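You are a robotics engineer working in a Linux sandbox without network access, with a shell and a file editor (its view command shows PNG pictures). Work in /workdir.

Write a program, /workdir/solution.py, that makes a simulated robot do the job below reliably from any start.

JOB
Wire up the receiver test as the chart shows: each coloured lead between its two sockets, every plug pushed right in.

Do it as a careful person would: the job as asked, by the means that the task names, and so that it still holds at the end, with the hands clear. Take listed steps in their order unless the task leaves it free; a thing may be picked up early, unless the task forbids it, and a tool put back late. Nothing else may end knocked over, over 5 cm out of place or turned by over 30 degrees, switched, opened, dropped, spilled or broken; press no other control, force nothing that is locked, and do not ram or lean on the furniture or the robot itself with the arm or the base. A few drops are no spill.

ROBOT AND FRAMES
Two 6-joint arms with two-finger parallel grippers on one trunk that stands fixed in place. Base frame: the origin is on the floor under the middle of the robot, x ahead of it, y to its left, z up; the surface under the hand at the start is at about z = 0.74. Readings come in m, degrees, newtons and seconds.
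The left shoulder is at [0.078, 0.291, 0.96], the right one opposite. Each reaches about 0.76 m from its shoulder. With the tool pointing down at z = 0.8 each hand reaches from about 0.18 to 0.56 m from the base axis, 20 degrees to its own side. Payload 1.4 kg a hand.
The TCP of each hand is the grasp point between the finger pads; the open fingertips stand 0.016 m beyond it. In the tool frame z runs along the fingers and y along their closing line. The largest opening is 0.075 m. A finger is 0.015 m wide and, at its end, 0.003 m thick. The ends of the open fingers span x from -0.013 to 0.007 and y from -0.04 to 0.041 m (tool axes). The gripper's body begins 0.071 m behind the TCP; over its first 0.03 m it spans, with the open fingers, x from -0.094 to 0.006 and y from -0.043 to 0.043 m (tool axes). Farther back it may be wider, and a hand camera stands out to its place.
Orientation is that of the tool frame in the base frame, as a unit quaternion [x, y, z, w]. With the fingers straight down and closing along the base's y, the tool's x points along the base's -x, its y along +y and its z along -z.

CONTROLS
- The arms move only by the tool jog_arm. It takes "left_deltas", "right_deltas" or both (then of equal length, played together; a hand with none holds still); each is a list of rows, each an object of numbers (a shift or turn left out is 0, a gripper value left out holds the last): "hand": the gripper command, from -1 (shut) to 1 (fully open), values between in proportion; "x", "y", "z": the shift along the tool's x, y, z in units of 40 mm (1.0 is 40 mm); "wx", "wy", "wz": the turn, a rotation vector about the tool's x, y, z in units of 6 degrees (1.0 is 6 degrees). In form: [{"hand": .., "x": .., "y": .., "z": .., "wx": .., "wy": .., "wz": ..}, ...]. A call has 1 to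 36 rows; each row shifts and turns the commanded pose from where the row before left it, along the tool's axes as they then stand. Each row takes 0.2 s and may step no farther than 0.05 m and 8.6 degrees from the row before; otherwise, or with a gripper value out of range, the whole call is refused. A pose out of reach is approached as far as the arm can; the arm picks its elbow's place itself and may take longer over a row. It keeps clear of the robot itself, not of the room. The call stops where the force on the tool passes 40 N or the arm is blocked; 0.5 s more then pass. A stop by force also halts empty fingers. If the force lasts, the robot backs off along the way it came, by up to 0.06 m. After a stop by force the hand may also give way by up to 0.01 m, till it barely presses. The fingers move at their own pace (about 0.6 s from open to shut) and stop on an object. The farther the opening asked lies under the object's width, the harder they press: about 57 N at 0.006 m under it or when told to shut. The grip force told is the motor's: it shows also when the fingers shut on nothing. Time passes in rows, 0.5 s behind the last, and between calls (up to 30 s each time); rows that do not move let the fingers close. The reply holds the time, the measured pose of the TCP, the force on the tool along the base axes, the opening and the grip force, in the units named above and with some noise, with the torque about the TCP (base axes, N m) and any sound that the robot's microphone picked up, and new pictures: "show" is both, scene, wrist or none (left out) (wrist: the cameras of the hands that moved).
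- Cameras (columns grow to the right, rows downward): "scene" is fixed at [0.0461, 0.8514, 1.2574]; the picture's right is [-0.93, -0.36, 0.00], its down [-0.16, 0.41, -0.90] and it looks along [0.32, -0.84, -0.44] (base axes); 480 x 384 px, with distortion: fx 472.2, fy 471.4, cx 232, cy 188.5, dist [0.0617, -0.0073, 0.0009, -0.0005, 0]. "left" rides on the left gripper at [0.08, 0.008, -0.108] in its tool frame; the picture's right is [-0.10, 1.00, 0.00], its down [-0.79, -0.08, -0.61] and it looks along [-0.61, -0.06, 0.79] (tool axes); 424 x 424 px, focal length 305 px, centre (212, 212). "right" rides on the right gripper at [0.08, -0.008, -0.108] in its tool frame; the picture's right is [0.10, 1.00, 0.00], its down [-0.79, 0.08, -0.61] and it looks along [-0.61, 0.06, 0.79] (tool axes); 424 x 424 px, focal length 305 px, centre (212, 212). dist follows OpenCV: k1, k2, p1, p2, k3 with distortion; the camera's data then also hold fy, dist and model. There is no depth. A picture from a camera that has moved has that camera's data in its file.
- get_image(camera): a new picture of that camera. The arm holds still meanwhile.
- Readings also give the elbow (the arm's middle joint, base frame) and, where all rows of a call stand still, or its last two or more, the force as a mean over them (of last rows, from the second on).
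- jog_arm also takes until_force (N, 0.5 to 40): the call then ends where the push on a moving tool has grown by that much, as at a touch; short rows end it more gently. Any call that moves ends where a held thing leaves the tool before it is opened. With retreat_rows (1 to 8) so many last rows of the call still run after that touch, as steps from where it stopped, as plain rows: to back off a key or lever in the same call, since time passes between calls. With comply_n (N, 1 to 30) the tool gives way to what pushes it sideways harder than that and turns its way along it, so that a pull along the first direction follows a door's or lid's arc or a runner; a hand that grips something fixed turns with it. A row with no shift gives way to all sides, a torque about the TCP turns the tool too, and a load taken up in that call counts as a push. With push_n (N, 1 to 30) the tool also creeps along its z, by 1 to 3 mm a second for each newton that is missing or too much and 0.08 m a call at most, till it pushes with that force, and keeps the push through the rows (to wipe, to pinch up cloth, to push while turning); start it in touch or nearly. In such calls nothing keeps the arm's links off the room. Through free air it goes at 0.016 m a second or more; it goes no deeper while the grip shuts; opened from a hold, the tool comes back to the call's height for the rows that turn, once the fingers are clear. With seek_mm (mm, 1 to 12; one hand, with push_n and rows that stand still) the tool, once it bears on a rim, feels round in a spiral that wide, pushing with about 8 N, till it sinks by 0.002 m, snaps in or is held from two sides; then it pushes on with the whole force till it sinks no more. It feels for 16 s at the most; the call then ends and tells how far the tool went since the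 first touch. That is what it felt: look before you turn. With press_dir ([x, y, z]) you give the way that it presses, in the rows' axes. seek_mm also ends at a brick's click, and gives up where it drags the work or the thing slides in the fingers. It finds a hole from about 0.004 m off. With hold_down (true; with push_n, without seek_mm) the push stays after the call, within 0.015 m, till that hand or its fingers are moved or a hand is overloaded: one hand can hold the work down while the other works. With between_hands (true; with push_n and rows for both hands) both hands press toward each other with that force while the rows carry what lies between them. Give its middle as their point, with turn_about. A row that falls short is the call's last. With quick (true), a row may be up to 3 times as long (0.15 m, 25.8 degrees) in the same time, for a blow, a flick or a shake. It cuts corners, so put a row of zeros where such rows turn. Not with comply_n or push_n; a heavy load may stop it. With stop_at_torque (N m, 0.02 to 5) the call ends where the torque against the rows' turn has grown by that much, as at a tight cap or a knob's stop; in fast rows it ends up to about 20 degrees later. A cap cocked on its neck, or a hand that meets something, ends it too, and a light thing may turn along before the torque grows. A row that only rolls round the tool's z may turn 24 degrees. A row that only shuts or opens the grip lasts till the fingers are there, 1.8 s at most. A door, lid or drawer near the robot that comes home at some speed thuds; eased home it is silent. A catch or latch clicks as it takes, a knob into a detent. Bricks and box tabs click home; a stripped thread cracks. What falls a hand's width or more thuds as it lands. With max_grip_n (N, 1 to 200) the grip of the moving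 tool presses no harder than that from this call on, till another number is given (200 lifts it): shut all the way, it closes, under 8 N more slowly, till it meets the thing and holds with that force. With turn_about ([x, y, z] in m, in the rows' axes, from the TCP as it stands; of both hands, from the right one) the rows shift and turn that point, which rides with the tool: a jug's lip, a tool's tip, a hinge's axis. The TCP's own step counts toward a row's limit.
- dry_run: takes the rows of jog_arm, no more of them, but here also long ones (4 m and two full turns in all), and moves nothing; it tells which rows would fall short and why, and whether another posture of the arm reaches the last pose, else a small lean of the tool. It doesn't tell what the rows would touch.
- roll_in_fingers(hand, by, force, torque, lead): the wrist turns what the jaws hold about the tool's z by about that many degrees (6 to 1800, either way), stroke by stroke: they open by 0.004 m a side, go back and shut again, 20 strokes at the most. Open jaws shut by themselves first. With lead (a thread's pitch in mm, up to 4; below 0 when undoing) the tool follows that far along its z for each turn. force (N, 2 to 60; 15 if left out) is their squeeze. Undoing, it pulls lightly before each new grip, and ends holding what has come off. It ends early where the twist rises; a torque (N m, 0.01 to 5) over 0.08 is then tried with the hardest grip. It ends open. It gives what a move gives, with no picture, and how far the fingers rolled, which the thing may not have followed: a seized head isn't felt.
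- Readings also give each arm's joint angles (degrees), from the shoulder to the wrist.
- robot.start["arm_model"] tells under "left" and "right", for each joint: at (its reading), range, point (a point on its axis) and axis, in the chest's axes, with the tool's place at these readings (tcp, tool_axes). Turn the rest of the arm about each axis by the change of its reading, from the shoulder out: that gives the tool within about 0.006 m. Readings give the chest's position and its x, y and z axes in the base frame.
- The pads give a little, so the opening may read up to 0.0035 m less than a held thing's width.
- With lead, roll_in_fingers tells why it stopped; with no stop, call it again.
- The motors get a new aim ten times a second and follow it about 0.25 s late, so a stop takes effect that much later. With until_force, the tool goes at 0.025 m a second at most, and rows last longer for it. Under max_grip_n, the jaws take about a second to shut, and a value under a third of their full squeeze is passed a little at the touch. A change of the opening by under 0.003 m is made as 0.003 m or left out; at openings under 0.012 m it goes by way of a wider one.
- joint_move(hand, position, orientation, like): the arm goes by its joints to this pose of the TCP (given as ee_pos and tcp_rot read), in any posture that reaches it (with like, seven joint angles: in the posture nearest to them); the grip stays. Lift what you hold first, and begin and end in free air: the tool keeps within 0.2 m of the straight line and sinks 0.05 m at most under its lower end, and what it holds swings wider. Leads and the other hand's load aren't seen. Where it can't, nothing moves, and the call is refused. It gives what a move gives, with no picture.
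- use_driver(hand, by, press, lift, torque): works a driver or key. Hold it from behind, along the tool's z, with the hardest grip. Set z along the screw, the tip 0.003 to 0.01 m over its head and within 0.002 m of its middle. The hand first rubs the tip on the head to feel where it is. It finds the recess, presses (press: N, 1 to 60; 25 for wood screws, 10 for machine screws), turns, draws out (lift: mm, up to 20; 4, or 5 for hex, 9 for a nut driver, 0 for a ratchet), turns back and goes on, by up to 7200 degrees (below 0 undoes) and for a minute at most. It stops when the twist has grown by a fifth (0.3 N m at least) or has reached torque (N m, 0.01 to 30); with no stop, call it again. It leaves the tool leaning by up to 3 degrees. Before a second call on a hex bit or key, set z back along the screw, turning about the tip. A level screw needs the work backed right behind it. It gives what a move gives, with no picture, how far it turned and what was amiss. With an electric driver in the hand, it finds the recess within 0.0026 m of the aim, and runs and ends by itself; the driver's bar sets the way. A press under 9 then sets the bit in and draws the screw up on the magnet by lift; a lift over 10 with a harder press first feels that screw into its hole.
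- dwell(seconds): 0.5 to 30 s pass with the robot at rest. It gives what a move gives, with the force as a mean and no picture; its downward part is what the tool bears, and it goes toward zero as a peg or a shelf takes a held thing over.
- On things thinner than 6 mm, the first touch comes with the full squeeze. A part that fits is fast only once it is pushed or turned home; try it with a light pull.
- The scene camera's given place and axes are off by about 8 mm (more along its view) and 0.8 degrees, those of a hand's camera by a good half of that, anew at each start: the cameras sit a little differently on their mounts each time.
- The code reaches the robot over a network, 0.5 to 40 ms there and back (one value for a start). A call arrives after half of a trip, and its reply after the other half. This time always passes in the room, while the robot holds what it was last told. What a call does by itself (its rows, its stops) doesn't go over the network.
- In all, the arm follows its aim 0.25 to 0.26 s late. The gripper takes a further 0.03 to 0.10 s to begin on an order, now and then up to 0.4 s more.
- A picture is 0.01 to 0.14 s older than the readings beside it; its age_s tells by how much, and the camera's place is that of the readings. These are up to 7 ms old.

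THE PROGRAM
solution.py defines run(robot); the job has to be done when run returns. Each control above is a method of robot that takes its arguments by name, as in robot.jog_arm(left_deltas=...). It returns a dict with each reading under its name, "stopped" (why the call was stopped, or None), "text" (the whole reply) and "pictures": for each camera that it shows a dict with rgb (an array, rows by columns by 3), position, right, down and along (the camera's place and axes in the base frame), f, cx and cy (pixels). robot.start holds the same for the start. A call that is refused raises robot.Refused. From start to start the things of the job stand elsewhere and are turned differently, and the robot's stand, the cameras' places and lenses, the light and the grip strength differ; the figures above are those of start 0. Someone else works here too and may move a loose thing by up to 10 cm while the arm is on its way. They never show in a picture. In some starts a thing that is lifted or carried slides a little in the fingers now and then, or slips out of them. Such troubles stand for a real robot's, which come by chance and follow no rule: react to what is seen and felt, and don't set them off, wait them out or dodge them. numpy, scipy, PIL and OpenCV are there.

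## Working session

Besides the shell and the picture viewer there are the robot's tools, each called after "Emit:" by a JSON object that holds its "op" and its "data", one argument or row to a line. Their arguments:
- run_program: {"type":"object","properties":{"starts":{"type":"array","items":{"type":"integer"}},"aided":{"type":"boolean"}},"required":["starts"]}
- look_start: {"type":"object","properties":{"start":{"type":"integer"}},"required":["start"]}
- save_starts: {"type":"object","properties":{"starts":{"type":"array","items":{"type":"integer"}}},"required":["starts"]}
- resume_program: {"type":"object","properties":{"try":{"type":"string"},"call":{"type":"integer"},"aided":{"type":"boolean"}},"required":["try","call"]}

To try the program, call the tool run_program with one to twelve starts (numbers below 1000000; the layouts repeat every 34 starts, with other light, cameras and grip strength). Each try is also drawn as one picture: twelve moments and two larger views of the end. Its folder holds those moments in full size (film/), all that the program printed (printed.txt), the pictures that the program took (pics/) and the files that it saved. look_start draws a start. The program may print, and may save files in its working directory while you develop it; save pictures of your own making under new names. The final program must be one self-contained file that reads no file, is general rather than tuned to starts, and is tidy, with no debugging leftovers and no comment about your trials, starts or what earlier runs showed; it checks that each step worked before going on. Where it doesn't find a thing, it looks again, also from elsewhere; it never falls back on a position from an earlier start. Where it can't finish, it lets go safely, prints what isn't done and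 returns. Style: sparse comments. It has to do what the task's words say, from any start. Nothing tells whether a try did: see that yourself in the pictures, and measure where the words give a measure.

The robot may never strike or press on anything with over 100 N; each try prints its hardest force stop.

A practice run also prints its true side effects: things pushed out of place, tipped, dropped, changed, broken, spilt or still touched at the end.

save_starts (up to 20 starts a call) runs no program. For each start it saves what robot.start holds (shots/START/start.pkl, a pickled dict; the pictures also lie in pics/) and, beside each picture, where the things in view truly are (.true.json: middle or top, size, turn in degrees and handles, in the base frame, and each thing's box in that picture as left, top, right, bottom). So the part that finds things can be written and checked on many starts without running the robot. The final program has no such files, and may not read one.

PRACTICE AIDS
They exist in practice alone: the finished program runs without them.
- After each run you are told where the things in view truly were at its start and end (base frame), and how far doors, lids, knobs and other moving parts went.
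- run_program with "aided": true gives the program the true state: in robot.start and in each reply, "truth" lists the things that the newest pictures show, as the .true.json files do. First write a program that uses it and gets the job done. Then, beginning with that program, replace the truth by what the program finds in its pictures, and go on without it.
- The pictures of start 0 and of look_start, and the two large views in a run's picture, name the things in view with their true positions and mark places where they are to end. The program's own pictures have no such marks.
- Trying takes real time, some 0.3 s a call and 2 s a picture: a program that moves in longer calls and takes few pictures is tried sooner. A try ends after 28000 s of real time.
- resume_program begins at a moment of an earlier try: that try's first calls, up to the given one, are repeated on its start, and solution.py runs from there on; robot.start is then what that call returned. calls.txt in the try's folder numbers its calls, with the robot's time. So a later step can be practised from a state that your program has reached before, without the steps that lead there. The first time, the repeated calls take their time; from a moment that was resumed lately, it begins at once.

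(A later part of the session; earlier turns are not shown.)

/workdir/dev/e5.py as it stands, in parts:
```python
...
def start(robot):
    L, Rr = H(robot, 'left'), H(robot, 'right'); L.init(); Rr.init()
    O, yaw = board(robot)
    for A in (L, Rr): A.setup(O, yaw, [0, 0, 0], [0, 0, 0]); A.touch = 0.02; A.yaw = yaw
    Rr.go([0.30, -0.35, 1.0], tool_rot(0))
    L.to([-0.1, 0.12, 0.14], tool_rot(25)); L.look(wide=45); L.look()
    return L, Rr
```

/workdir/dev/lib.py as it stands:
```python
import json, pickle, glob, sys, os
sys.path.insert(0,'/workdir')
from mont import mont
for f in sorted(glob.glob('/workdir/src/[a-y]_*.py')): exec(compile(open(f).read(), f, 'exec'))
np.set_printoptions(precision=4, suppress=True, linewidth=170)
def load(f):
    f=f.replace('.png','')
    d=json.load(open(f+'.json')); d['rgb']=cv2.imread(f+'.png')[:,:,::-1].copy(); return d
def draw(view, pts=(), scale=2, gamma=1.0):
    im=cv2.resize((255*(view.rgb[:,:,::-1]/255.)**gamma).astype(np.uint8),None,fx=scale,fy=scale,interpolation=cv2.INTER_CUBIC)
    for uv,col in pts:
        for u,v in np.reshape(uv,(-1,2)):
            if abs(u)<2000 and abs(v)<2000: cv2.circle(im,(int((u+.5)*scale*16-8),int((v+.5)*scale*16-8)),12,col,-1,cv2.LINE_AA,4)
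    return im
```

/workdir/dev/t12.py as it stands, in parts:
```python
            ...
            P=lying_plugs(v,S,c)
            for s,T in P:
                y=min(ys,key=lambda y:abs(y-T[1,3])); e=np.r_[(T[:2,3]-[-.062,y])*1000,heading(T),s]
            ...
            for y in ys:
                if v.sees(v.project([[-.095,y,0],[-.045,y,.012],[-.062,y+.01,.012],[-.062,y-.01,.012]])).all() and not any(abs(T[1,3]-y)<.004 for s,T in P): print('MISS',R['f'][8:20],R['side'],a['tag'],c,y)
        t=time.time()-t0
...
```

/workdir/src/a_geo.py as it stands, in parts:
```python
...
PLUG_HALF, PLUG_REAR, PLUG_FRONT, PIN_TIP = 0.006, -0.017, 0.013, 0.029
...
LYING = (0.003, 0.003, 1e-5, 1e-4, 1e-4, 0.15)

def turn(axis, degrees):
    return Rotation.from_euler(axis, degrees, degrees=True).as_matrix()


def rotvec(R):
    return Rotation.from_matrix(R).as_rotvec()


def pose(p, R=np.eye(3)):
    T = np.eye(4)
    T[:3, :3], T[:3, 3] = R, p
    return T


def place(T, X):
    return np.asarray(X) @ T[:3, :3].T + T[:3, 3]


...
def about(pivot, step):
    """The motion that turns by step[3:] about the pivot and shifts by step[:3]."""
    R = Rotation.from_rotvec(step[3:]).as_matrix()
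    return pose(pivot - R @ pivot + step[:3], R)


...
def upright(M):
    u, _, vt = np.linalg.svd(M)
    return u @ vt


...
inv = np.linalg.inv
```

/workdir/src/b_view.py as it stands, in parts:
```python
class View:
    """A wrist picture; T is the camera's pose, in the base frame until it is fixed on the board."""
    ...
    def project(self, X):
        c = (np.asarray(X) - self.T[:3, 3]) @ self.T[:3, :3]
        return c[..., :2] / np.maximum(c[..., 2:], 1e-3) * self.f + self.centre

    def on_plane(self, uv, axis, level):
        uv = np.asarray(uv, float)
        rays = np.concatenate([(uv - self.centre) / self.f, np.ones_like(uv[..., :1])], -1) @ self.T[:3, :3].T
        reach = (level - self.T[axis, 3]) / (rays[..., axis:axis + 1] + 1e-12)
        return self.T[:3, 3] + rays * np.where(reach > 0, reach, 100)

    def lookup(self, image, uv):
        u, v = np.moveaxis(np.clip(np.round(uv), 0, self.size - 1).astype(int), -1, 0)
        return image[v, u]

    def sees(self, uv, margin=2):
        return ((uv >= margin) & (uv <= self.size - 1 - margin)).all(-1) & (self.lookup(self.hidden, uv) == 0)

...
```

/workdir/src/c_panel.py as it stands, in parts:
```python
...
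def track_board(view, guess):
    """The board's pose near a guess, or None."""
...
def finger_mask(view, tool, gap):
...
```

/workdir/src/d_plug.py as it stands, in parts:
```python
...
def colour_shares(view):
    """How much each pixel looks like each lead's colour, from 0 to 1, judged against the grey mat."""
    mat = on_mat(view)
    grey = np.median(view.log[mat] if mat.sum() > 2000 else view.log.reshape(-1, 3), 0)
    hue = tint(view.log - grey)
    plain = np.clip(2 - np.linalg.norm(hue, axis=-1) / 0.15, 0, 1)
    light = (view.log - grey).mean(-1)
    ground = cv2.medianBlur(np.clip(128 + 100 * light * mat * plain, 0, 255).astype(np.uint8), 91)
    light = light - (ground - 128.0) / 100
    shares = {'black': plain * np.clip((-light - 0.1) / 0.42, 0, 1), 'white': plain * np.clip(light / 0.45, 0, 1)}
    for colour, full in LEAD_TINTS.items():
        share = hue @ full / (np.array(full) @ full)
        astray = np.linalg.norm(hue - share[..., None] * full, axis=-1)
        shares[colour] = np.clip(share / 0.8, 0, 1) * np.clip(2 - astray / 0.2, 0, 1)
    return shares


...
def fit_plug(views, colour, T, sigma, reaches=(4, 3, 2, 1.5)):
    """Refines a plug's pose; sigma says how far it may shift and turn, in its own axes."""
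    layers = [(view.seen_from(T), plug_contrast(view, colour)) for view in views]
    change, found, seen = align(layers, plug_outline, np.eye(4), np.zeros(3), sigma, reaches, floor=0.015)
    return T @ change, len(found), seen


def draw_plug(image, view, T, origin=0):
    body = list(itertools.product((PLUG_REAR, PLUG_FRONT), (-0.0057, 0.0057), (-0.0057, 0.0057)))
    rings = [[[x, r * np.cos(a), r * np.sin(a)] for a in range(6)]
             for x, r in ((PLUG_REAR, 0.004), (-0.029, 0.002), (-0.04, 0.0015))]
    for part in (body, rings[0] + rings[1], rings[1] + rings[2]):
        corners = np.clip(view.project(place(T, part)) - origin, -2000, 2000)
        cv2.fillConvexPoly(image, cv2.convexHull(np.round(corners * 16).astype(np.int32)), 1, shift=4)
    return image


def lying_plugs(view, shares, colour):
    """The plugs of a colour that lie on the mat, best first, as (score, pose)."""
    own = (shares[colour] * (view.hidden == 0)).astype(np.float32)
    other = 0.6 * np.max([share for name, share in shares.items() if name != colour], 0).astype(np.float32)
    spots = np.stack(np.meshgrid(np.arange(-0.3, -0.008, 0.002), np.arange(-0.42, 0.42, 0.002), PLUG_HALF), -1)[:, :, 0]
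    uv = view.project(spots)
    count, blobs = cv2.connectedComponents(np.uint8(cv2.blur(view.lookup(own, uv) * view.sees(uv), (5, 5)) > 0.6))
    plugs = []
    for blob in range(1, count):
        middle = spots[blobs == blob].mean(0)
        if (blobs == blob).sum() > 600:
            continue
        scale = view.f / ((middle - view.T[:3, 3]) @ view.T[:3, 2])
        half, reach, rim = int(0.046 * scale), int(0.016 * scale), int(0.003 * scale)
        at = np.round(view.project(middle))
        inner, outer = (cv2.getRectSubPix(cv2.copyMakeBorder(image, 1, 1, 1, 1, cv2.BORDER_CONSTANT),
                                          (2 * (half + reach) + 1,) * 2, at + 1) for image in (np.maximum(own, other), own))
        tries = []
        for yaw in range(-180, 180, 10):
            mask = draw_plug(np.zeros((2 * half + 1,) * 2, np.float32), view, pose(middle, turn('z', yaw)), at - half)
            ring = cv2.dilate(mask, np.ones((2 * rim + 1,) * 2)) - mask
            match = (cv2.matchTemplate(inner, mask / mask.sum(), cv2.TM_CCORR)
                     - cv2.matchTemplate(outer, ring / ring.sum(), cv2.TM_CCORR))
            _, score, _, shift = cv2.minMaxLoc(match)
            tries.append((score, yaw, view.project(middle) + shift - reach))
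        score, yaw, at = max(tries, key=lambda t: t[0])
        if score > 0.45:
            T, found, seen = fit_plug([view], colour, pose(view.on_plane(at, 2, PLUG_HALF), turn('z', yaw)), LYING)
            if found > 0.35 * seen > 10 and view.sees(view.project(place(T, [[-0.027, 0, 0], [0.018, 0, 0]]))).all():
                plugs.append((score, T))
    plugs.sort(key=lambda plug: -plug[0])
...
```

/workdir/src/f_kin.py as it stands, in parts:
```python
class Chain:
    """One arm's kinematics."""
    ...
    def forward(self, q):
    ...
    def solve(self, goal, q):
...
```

View /workdir/v/a.png

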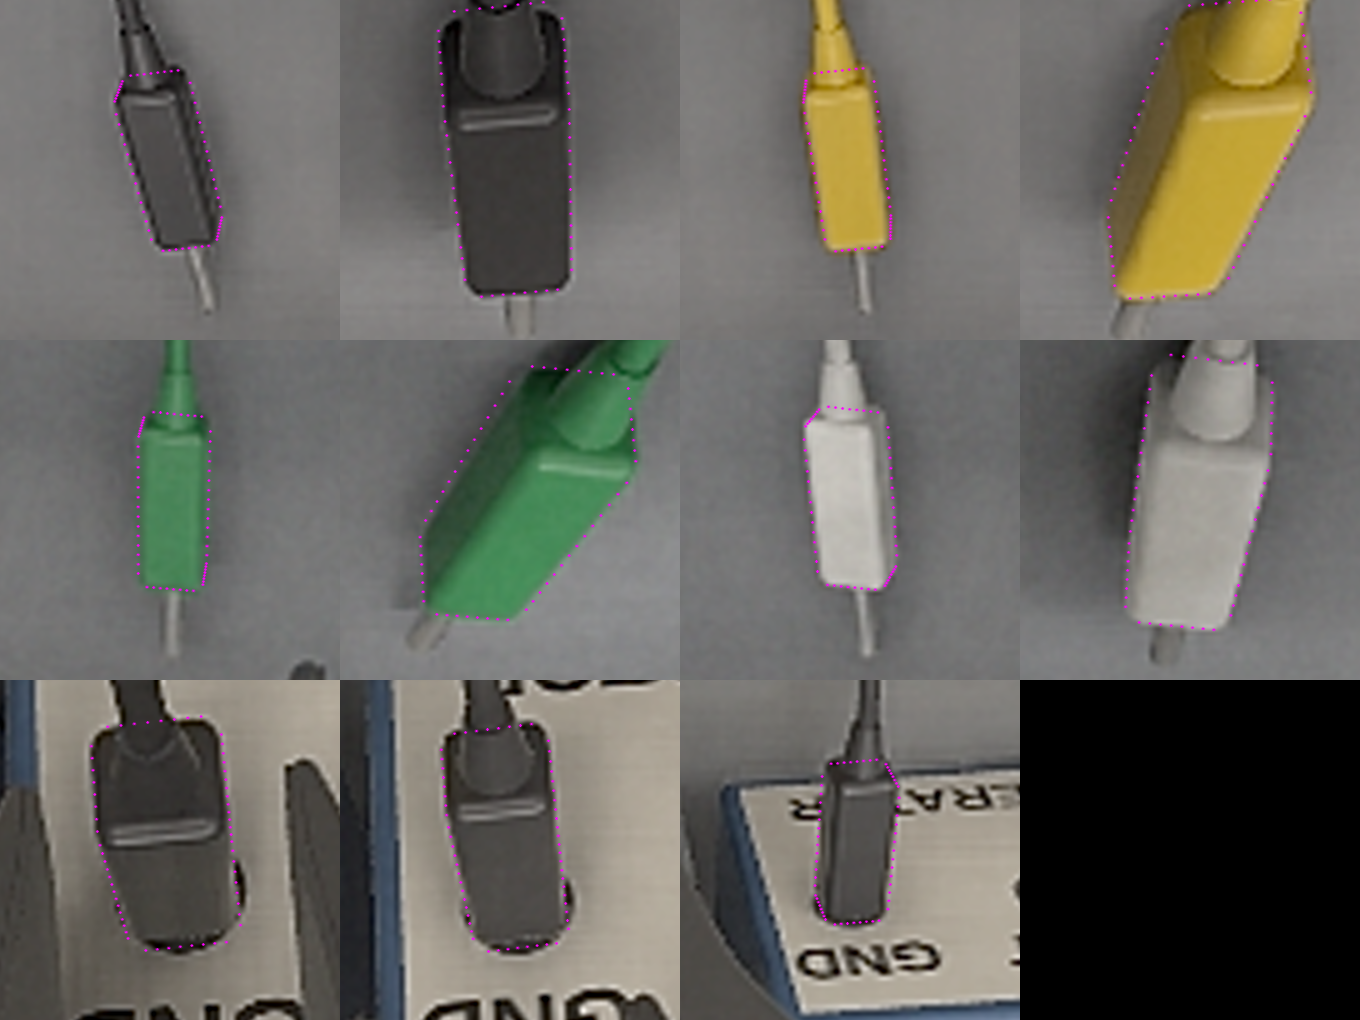

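```bash
cd /workdir; python3 - <<'E'
s=open('src/d_plug.py').read()
s=s[:s.index('def draw_plug')]+'''def draw_plug(image, view, T, origin=0):
    corners = list(itertools.product((PLUG_REAR, PLUG_FRONT), (-0.0055, 0.0055), (-0.0055, 0.0055)))
    uv = np.clip(view.project(place(T, corners)) - origin, -2000, 2000)
    return cv2.fillConvexPoly(image, cv2.convexHull(np.round(uv * 16).astype(np.int32)), 1, shift=4)


def tail_share(view, share, T):
    uv = view.project(place(T, [[[x, y, 0] for y in np.linspace(-0.004, 0.004, 9)] for x in np.arange(-0.044, -0.023, 0.004)]))
    return (view.lookup(share, uv) * view.sees(uv)).max(1).mean()


def lying_plugs(view, shares, colour):
    """The plugs of a colour that lie on the mat, best first."""
    own = (shares[colour] * (view.hidden == 0)).astype(np.float32)
    other = 0.6 * np.max([share for name, share in shares.items() if name != colour], 0).astype(np.float32)
    spots = np.stack(np.meshgrid(np.arange(-0.3, -0.008, 0.002), np.arange(-0.42, 0.42, 0.002), REST_Z), -1)[:, :, 0]
    uv = view.project(spots)
    count, blobs = cv2.connectedComponents(np.uint8(cv2.blur(view.lookup(own, uv) * view.sees(uv), (5, 5)) > 0.6))
    plugs = []
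    for blob in range(1, count):
        if (blobs == blob).sum() > 600:
            continue
        middle = spots[blobs == blob].mean(0)
        scale = view.f / ((middle - view.T[:3, 3]) @ view.T[:3, 2])
        half, reach, rim = int(0.028 * scale), int(0.016 * scale), int(0.003 * scale)
        at = np.round(view.project(middle))
        inner, outer = (cv2.getRectSubPix(np.pad(image, 1), (2 * (half + reach) + 1,) * 2, at + 1)
                        for image in (np.maximum(own, other), own))
        tries = []
        for yaw in range(-90, 90, 10):
            mask = draw_plug(np.zeros((2 * half + 1,) * 2, np.float32), view, pose(middle, turn('z', yaw)), at - half)
            ring = cv2.dilate(mask, np.ones((2 * rim + 1,) * 2)) - mask
            match = (cv2.matchTemplate(inner, mask / mask.sum(), cv2.TM_CCORR)
                     - cv2.matchTemplate(outer, ring / ring.sum(), cv2.TM_CCORR))
            _, score, _, shift = cv2.minMaxLoc(match)
            tries.append((score, pose(view.on_plane(view.project(middle) + shift - reach, 2, REST_Z), turn('z', yaw))))
        score, T = max(tries, key=lambda t: t[0])
        T = max((T, T @ pose([PLUG_REAR + PLUG_FRONT, 0, 0], turn('z', 180))), key=lambda T: tail_share(view, own, T))
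        if score > 0.5:
            T, found, seen = fit_plug([view], colour, T, LYING)
            if found > 0.35 * seen > 10 and view.sees(view.project(place(T, [[-0.03, 0, 0], [0.018, 0, 0]]))).all():
                plugs.append((score + 0.2 * tail_share(view, own, T), T))
    plugs = [T for _, T in sorted(plugs, key=lambda plug: -plug[0])]
    return [T for k, T in enumerate(plugs) if not any(same_plug(T, better) for better in plugs[:k])]


def same_plug(a, b):
    return (np.abs(place(inv(b), a[:3, 3])[:2]) < [0.03, 0.009]).all()
'''
open('src/d_plug.py','w').write(s)
s=open('src/a_geo.py').read()
s=s.replace("LEAD_TINTS","REST_Z = 0.007\nLEAD_TINTS",1)
open('src/a_geo.py','w').write(s)
E
cd dev; sed -i 's/for s,T in P:/for s,T in enumerate(P):/; s/for s,T in P)/for T in P)/' t12.py; python3 t12.py | tail -40
```

```text
BAD 016_start1/d left pre2 black [ 71.951   75.771  151.4096   0.    ]
BAD 016_start12/ left pre2 black [ 71.4431  76.5136 138.0744   0.    ]
BAD 016_start12/ right pre2 black [  73.4276 -193.6997  179.6844    0.    ]
BAD 016_start12/ right pre2 green [  -5.0048    0.1006 -179.8971    0.    ]
BAD 016_start14/ left pre1 yellow [  -2.4746   -2.8097 -159.0839    1.    ]
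BAD 016_start14/ left pre1 blue [  -4.622    -1.566  -179.4578    0.    ]
BAD 016_start18/ left pre1 black [  81.5601   88.9469 -168.2863    2.    ]
MISS 016_start18/ right survey black 0.026
BAD 016_start18/ right pre2 green [  -5.276     0.1756 -178.751     0.    ]
MISS 016_start21/ right pre1 green -0.136
MISS 016_start25/ right pre2 white -0.246
BAD 016_start3/d right pre2 white [  -4.9661   -1.2149 -177.8255    0.    ]
BAD 016_start30/ left pre1 black [-4.4315  0.6911 -0.9792  0.    ]
BAD 016_start30/ left pre1 black [ 74.5811 -32.3131 147.0978   2.    ]
BAD 016_start30/ right pre2 green [  -5.3643    0.117  -179.5869    0.    ]
BAD 016_start33/ left far red [  -3.924    -3.5286 -160.126     0.    ]
BAD 016_start33/ left pre2 black [ 72.984   74.5417 148.4913   0.    ]
MISS 016_start5/d left survey blue -0.026
BAD 016_start5/d left pre1 yellow [ 0.5205 -1.3748 18.7639  1.    ]
BAD 016_start7/d left pre2 red [ -5.3963  -0.6415 179.7341   0.    ]
BAD 016_start7/d right pre2 green [ -5.3707  -0.264  179.2399   1.    ]
0.27739644050598145
('pre1', 'black') 23 [-0.95 -0.39  0.13  0.52] [0.48 0.41 0.65 0.5 ] 0.0
('pre1', 'blue') 2 [-0.54 -1.7   0.76  0.  ] [0.15 0.11 0.01 0.  ] 0.0
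('pre1', 'green') 12 [-0.53  1.21  0.37  0.17] [0.32 0.43 0.48 0.37] 0.0
('pre1', 'white') 20 [-0.29 -0.39  0.14  0.5 ] [0.32 0.51 0.53 0.5 ] 0.0
('pre1', 'yellow') 13 [-0.51  0.88  0.4   0.08] [0.5  0.41 0.56 0.27] 0.0
('survey', 'black') 33 [-1.48 -0.17 -0.26  0.36] [0.19 0.24 1.81 0.48] 0.0
('survey', 'blue') 31 [-1.24  0.07  0.42  0.32] [0.18 0.7  0.62 0.47] 0.0
('survey', 'green') 20 [-1.08  0.02  0.05  0.5 ] [0.11 0.17 0.33 0.5 ] 0.0
('survey', 'red') 23 [-1.27  0.35 -0.21  0.48] [0.15 0.24 0.6  0.5 ] 0.0
('survey', 'white') 20 [-1.38  0.04 -0.19  0.5 ] [0.15 0.22 1.06 0.5 ] 0.0
('survey', 'yellow') 24 [-0.66  0.03  0.42  0.5 ] [0.16 0.24 1.11 0.5 ] 0.0
```

```bash
cd /workdir; cat > src/g_arm.py <<'E'


class Setback(Exception):
    """A step did not work; the hand lets go and the job is planned anew."""


class Arm:
    """Moves one hand in the board frame, correcting its readings by what its camera sees of the panels."""

    def __init__(self, robot, side):
        self.robot, self.side, self.sign = robot, side, 1 if side == 'left' else -1
        chest = pose(robot.start['chest position'], upright(np.array(robot.start['chest axes']).T))
        self.chain = Chain(robot.start['arm_model'][side], chest)
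        self.take(robot.start)
        self.aim = self.read
        self.board, self.offsets, self.error, self.mount = np.eye(4), np.zeros(6), np.zeros(6), None
        self.spread = np.diag(np.square([0.03, 0.03, 0.06] + [0.035] * 6))

    def take(self, reply):
        self.reply, self.gap = reply, reply[self.side + '_finger_gap']
        self.read = pose(reply[self.side + '_ee_pos'], Rotation.from_quat(reply[self.side + '_tcp_rot']).as_matrix())
        self.q = self.chain.solve(self.read, np.radians(reply[self.side + '_joint angles'])[Chain.JOINTS])

    def tool(self):
        T = self.chain.forward(self.q + self.offsets)[0]
        return inv(self.board) @ about(T[:3, 3], self.error) @ T

    def joints(self, tool):
        T = self.board @ tool
        return self.chain.solve(about(T[:3, 3], -self.error) @ T, self.q + self.offsets) - self.offsets

    def learn(self, tool):
        """Updates the board's place and the joints' offsets from the tool's true pose; the rest is kept as a local error."""
        for update in (True, False):
            true, (T, J) = self.board @ tool, self.chain.forward(self.q + self.offsets)
            self.error = np.r_[true[:3, 3] - T[:3, 3], rotvec(true[:3, :3] @ T[:3, :3].T)]
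            if update:
                x, y, _ = true[:3, 3] - self.board[:3, 3]
                H = np.c_[[[-1, 0, y], [0, -1, -x], [0, 0, 0], [0, 0, 0], [0, 0, 0], [0, 0, -1]], J]
                gain = self.spread @ H.T @ inv(H @ self.spread @ H.T + np.diag(np.square([0.005] * 3 + [0.02] * 3)))
                step, self.spread = gain @ self.error, self.spread - gain @ H @ self.spread
                self.board = about(self.board[:3, 3], np.r_[step[:2], 0, 0, 0, step[2]]) @ self.board
                self.offsets = self.offsets + step[3:]

    def rows(self, poses, step=0.04, spin=8.0):
        rows, at = [], self.aim
        for goal in poses:
            shift, twist = goal[:3, 3] - at[:3, 3], rotvec(at[:3, :3].T @ goal[:3, :3])
            n = int(max(np.linalg.norm(shift) / step, np.degrees(np.linalg.norm(twist)) / spin)) + 1
            for k in range(n):
                R = at[:3, :3] @ Rotation.from_rotvec(twist * k / n).as_matrix()
                values = np.r_[shift @ R / 0.04, np.degrees(twist) / 6] / n
                rows.append(dict(zip(('x', 'y', 'z', 'wx', 'wy', 'wz'), values.tolist())))
            at = goal
        return rows

    def command(self, q, push=0.0):
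        """The pose to ask for so that the soft joints stand at q while the tool pushes towards the panels."""
        if push:
            q = q + self.chain.forward(q)[1][:3].T @ self.board[:3, 0] * push / STIFFNESS
        return self.chain.forward(q)[0]

    def path(self, goals):
        qs = [self.q] + [self.joints(goal) for goal in goals]
        qs[-1] = qs[-1] + np.clip(qs[-1] - qs[-2], -SLACK, SLACK)
        return [self.command(q) for q in qs[1:]]

    def reaches(self, goals, push=0.0):
        qs = [self.joints(goal) for goal in goals]
        for q, goal in zip(qs, goals):
            true = self.chain.forward(q + self.offsets)[0][:3, 3] + self.error[:3]
            if np.linalg.norm(true - (self.board @ goal)[:3, 3]) > 0.001:
                return False
        poses = [self.command(q) for q in qs] + [self.command(qs[-1], push)]
        try:
            reply = self.robot.dry_run(**{self.side + '_deltas': self.rows(poses, 1, 170)})
        except self.robot.Refused:
            return False
        trace('dry', self.side, np.round(goals[-1][:3, 3] * 1000), reply['text'].replace('\n', ' ')[:260])
        return 'every row is in reach' in reply['text']

    def drive(self, poses, step=0.04, opening=None, look=False, free=True, still=0):
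        """Runs through commanded poses; tells why it ended early, if it did."""
        rows = self.rows(poses, step) + [{} for _ in range(still)]
        if opening is not None:
            rows[0]['hand'] = 2 * opening / WIDEST - 1
        return play({self: (rows, poses[-1] if poses else self.aim)}, look, free)

    def move(self, *goals, **how):
        hitch = self.drive(self.path(goals), **how)
        trace('move', self.side, np.round(goals[-1][:3, 3] * 1000), 'off', np.round((self.tool() - goals[-1])[:3, 3] * 1000, 1), hitch)
        if hitch:
            raise Setback(hitch)

    def settle(self, goal, allowed):
        """Nudges the joints through their friction until the tool is within the allowed distances of the goal."""
        for _ in range(4):
            tool = self.tool()
            miss = goal[:3, 3] - tool[:3, 3]
            if np.linalg.norm(miss / allowed) < 1 or np.linalg.norm(miss) > 0.008:
                return
            weights = np.r_[np.min(allowed) / np.array(allowed), 0.05, 0.05, 0.05]
            A = self.chain.forward(self.q)[1] * weights[:, None]
            b = np.r_[miss, rotvec(goal[:3, :3] @ tool[:3, :3].T)] * weights
            dq = np.linalg.solve(A.T @ A + 1e-4 * np.eye(6), A.T @ b)
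            aim = self.chain.solve(self.aim, self.q)
            lead = np.maximum((aim - self.q) * np.sign(dq), 0.7 * SLACK) * np.sign(dq)
            self.drive([self.command(np.where(np.abs(dq) * np.linalg.norm(A, axis=0) > 0.0002, self.q + dq + lead, aim))])
            trace('  settle', np.round((self.tool() - goal)[:3, 3] * 1000, 1))

    def picture(self):
        pictures = self.reply.get('pictures') or {}
        view = View(pictures.pop(self.side, None) or self.robot.get_image(camera=self.side)['pictures'][self.side])
        view.gap = self.gap
        return view

    def look(self, learn=True):
        """A picture, placed in the board frame."""
        view, tool = self.picture(), self.tool()
        view.T = tool @ self.mount
        view.hidden = finger_mask(view, tool, self.gap)
        board = track_board(view, np.eye(4))
        view.fixed = board is not None
        if view.fixed:
            view.T = inv(board) @ view.T
        view.tool = view.T @ inv(self.mount)
        trace('look', self.side, view.fixed, np.round((view.tool - tool)[:3, 3] * 1000, 1), np.round(np.degrees(rotvec(view.tool[:3, :3] @ tool[:3, :3].T)), 1), view=view)
        if view.fixed and learn:
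            self.learn(view.tool)
        return view


def play(moves, look=False, free=True):
    """Plays rows on one arm or both; moves maps each arm to its rows and the pose at which they end."""
    robot, hitch = next(iter(moves)).robot, None
    count = max(len(rows) for rows, _ in moves.values())
    for first in range(0, count, 36):
        last = min(first + 36, count)
        reply = robot.jog_arm(**{arm.side + '_deltas': (rows + [{}] * count)[first:last] for arm, (rows, _) in moves.items()},
                              show='wrist' if look and last == count else 'none')
        hitch = reply['stopped'] or ('out of reach' if 'hand out of reach' in reply['text'] else None)
        if hitch:
            break
    for arm, (_, aim) in moves.items():
        arm.take(reply)
        arm.aim = arm.read if hitch else aim
        if free:
            lag = arm.chain.solve(arm.aim, arm.q) - arm.q
            arm.aim = arm.command(arm.q + np.clip(lag, -2.5 * SLACK, 2.5 * SLACK))
    return hitch


def move_both(goals, **how):
    paths = {arm: arm.path(poses) for arm, poses in goals.items()}
    hitch = play({arm: (arm.rows(path), path[-1]) for arm, path in paths.items()}, **how)
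    trace('both', hitch)
    return hitch
E
python3 - <<'E'
s=open('/workdir/src/a_geo.py').read()
s=s.replace("\n\n\ndef turn","""
STIFFNESS = np.array([80, 80, 80, 10, 10, 10])
SLACK = np.radians([0.2, 0.45, 0.4, 0.4, 0.38, 0.27])
WIDEST, STRADDLE = 0.075, 0.021


def turn""",1)
open('/workdir/src/a_geo.py','w').write(s)
E
cat dev/e11.py | head -60; grep -n "snap" -r runs/014_start8/*.txt | head -3
```

```text
O8, YAW8 = board(type('R', (), dict(start=dict(truth=[dict(name='red banana plug', centre=[.431,.381,.756]), dict(name='green banana plug', centre=[.439,-.117,.756])]))))
def run(robot):
    A = H(robot, 'left'); A.init()
    A.setup(O8, YAW8, [1.7, -1.5, -6.0], [-3.1, 4.4, 0.9]); A.yaw = YAW8; A.bias = np.zeros(6)
    P = tool_rot(PITCH)
    A.look(); w = A.world()[0]
    rel = near(A, 'black', w + [0.015, 0, -0.015])[0] / 1000 - w; log('rel', rel * 1000)
    def state(tag):
        T = max([t for t in A.r.get('truth', []) if t['name'] == 'black banana plug'], key=lambda t: t['centre'][2])
        log('S', tag, ((A.world()[0] + rel) * 1000).round(1), ((np.array(T['centre']) - A.O) @ A.B * 1000).round(1), T['yaw'], T['tilt'], A.Fm, 'pitch', Rot.from_matrix(A.world()[1] @ P.T).as_rotvec(degrees=True).round(1))
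        return (A.world()[0] + rel)[0]
    def qc(p, F):
        qd = A.qdes(p, P); return qd + A.K.fk(qd)[2][:3].T @ (A.B @ F) / STIFF
    def path(qs, still=0):
        rows = []
        for q in qs:
            p, R, _ = A.K.fk(q); rows += A.rows(p, R); A.cp, A.cR = p, R
        r = A.jog(rows + [{}] * still); A.Fm = np.array(r.get('left_mean force', A.F))
        if r['stopped']: log('STOP', r['text']); A.resync()
        extra = [l for l in r['text'].split('\n') if 'sound' in l or 'hear' in l or 'click' in l]
        if extra: log(extra)
    g = np.array([-0.029, 0.1914, 0.052]) - rel
    A.to(g + [-0.004, 0.002, 0.002], P); state('pre')
    path([qc(g + [0.001, 0.002, 0.002], [0, 0, 0]), qc(g + [0.001, 0.002, 0.002], [1.5, 0, 0])]); x = state('touch')
    for dz in (0, -0.0015, 0.0015, -0.003, 0.003):
        if x > -0.0265: break
        path([qc(g + [0.001, 0, dz], [1.5, fy, 0]) for fy in (1.2, -1.2, 1.2, -1.2, 0)]); x = state(('sweep', dz))
    for top in (6, 10, 12, 14, 16, 18, 20, 24):
        x0 = A.world()[0][0] + rel[0]
        up = list(np.arange(4, top, 4)) + [top]
        xs = [max(x0, min(-0.013, -0.028 + (f - 2) / 750)) for f in up]
        seq = list(zip(xs, up)) + [(xs[-1], top)] * 2 + [(xs[-1], f) for f in up[-2::-1]] + [(xs[-1], 1)]
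        path([qc([x - rel[0], g[1], g[2]], [f, 0, 0]) for x, f in seq], still=2); state(('ramp', top))
    A.look(); w = A.world()[0]
    A.go(A.cp, hand=-0.4); state('open'); A.look()
    A.to(w + [-0.015, 0, 0.04], P); A.look(); state('up')
    A.to([-0.1, 0.12, 0.18], tool_rot(0)); A.look(); robot.get_image(camera='scene')
runs/014_start8/log.txt:16:['heard: snap']
```

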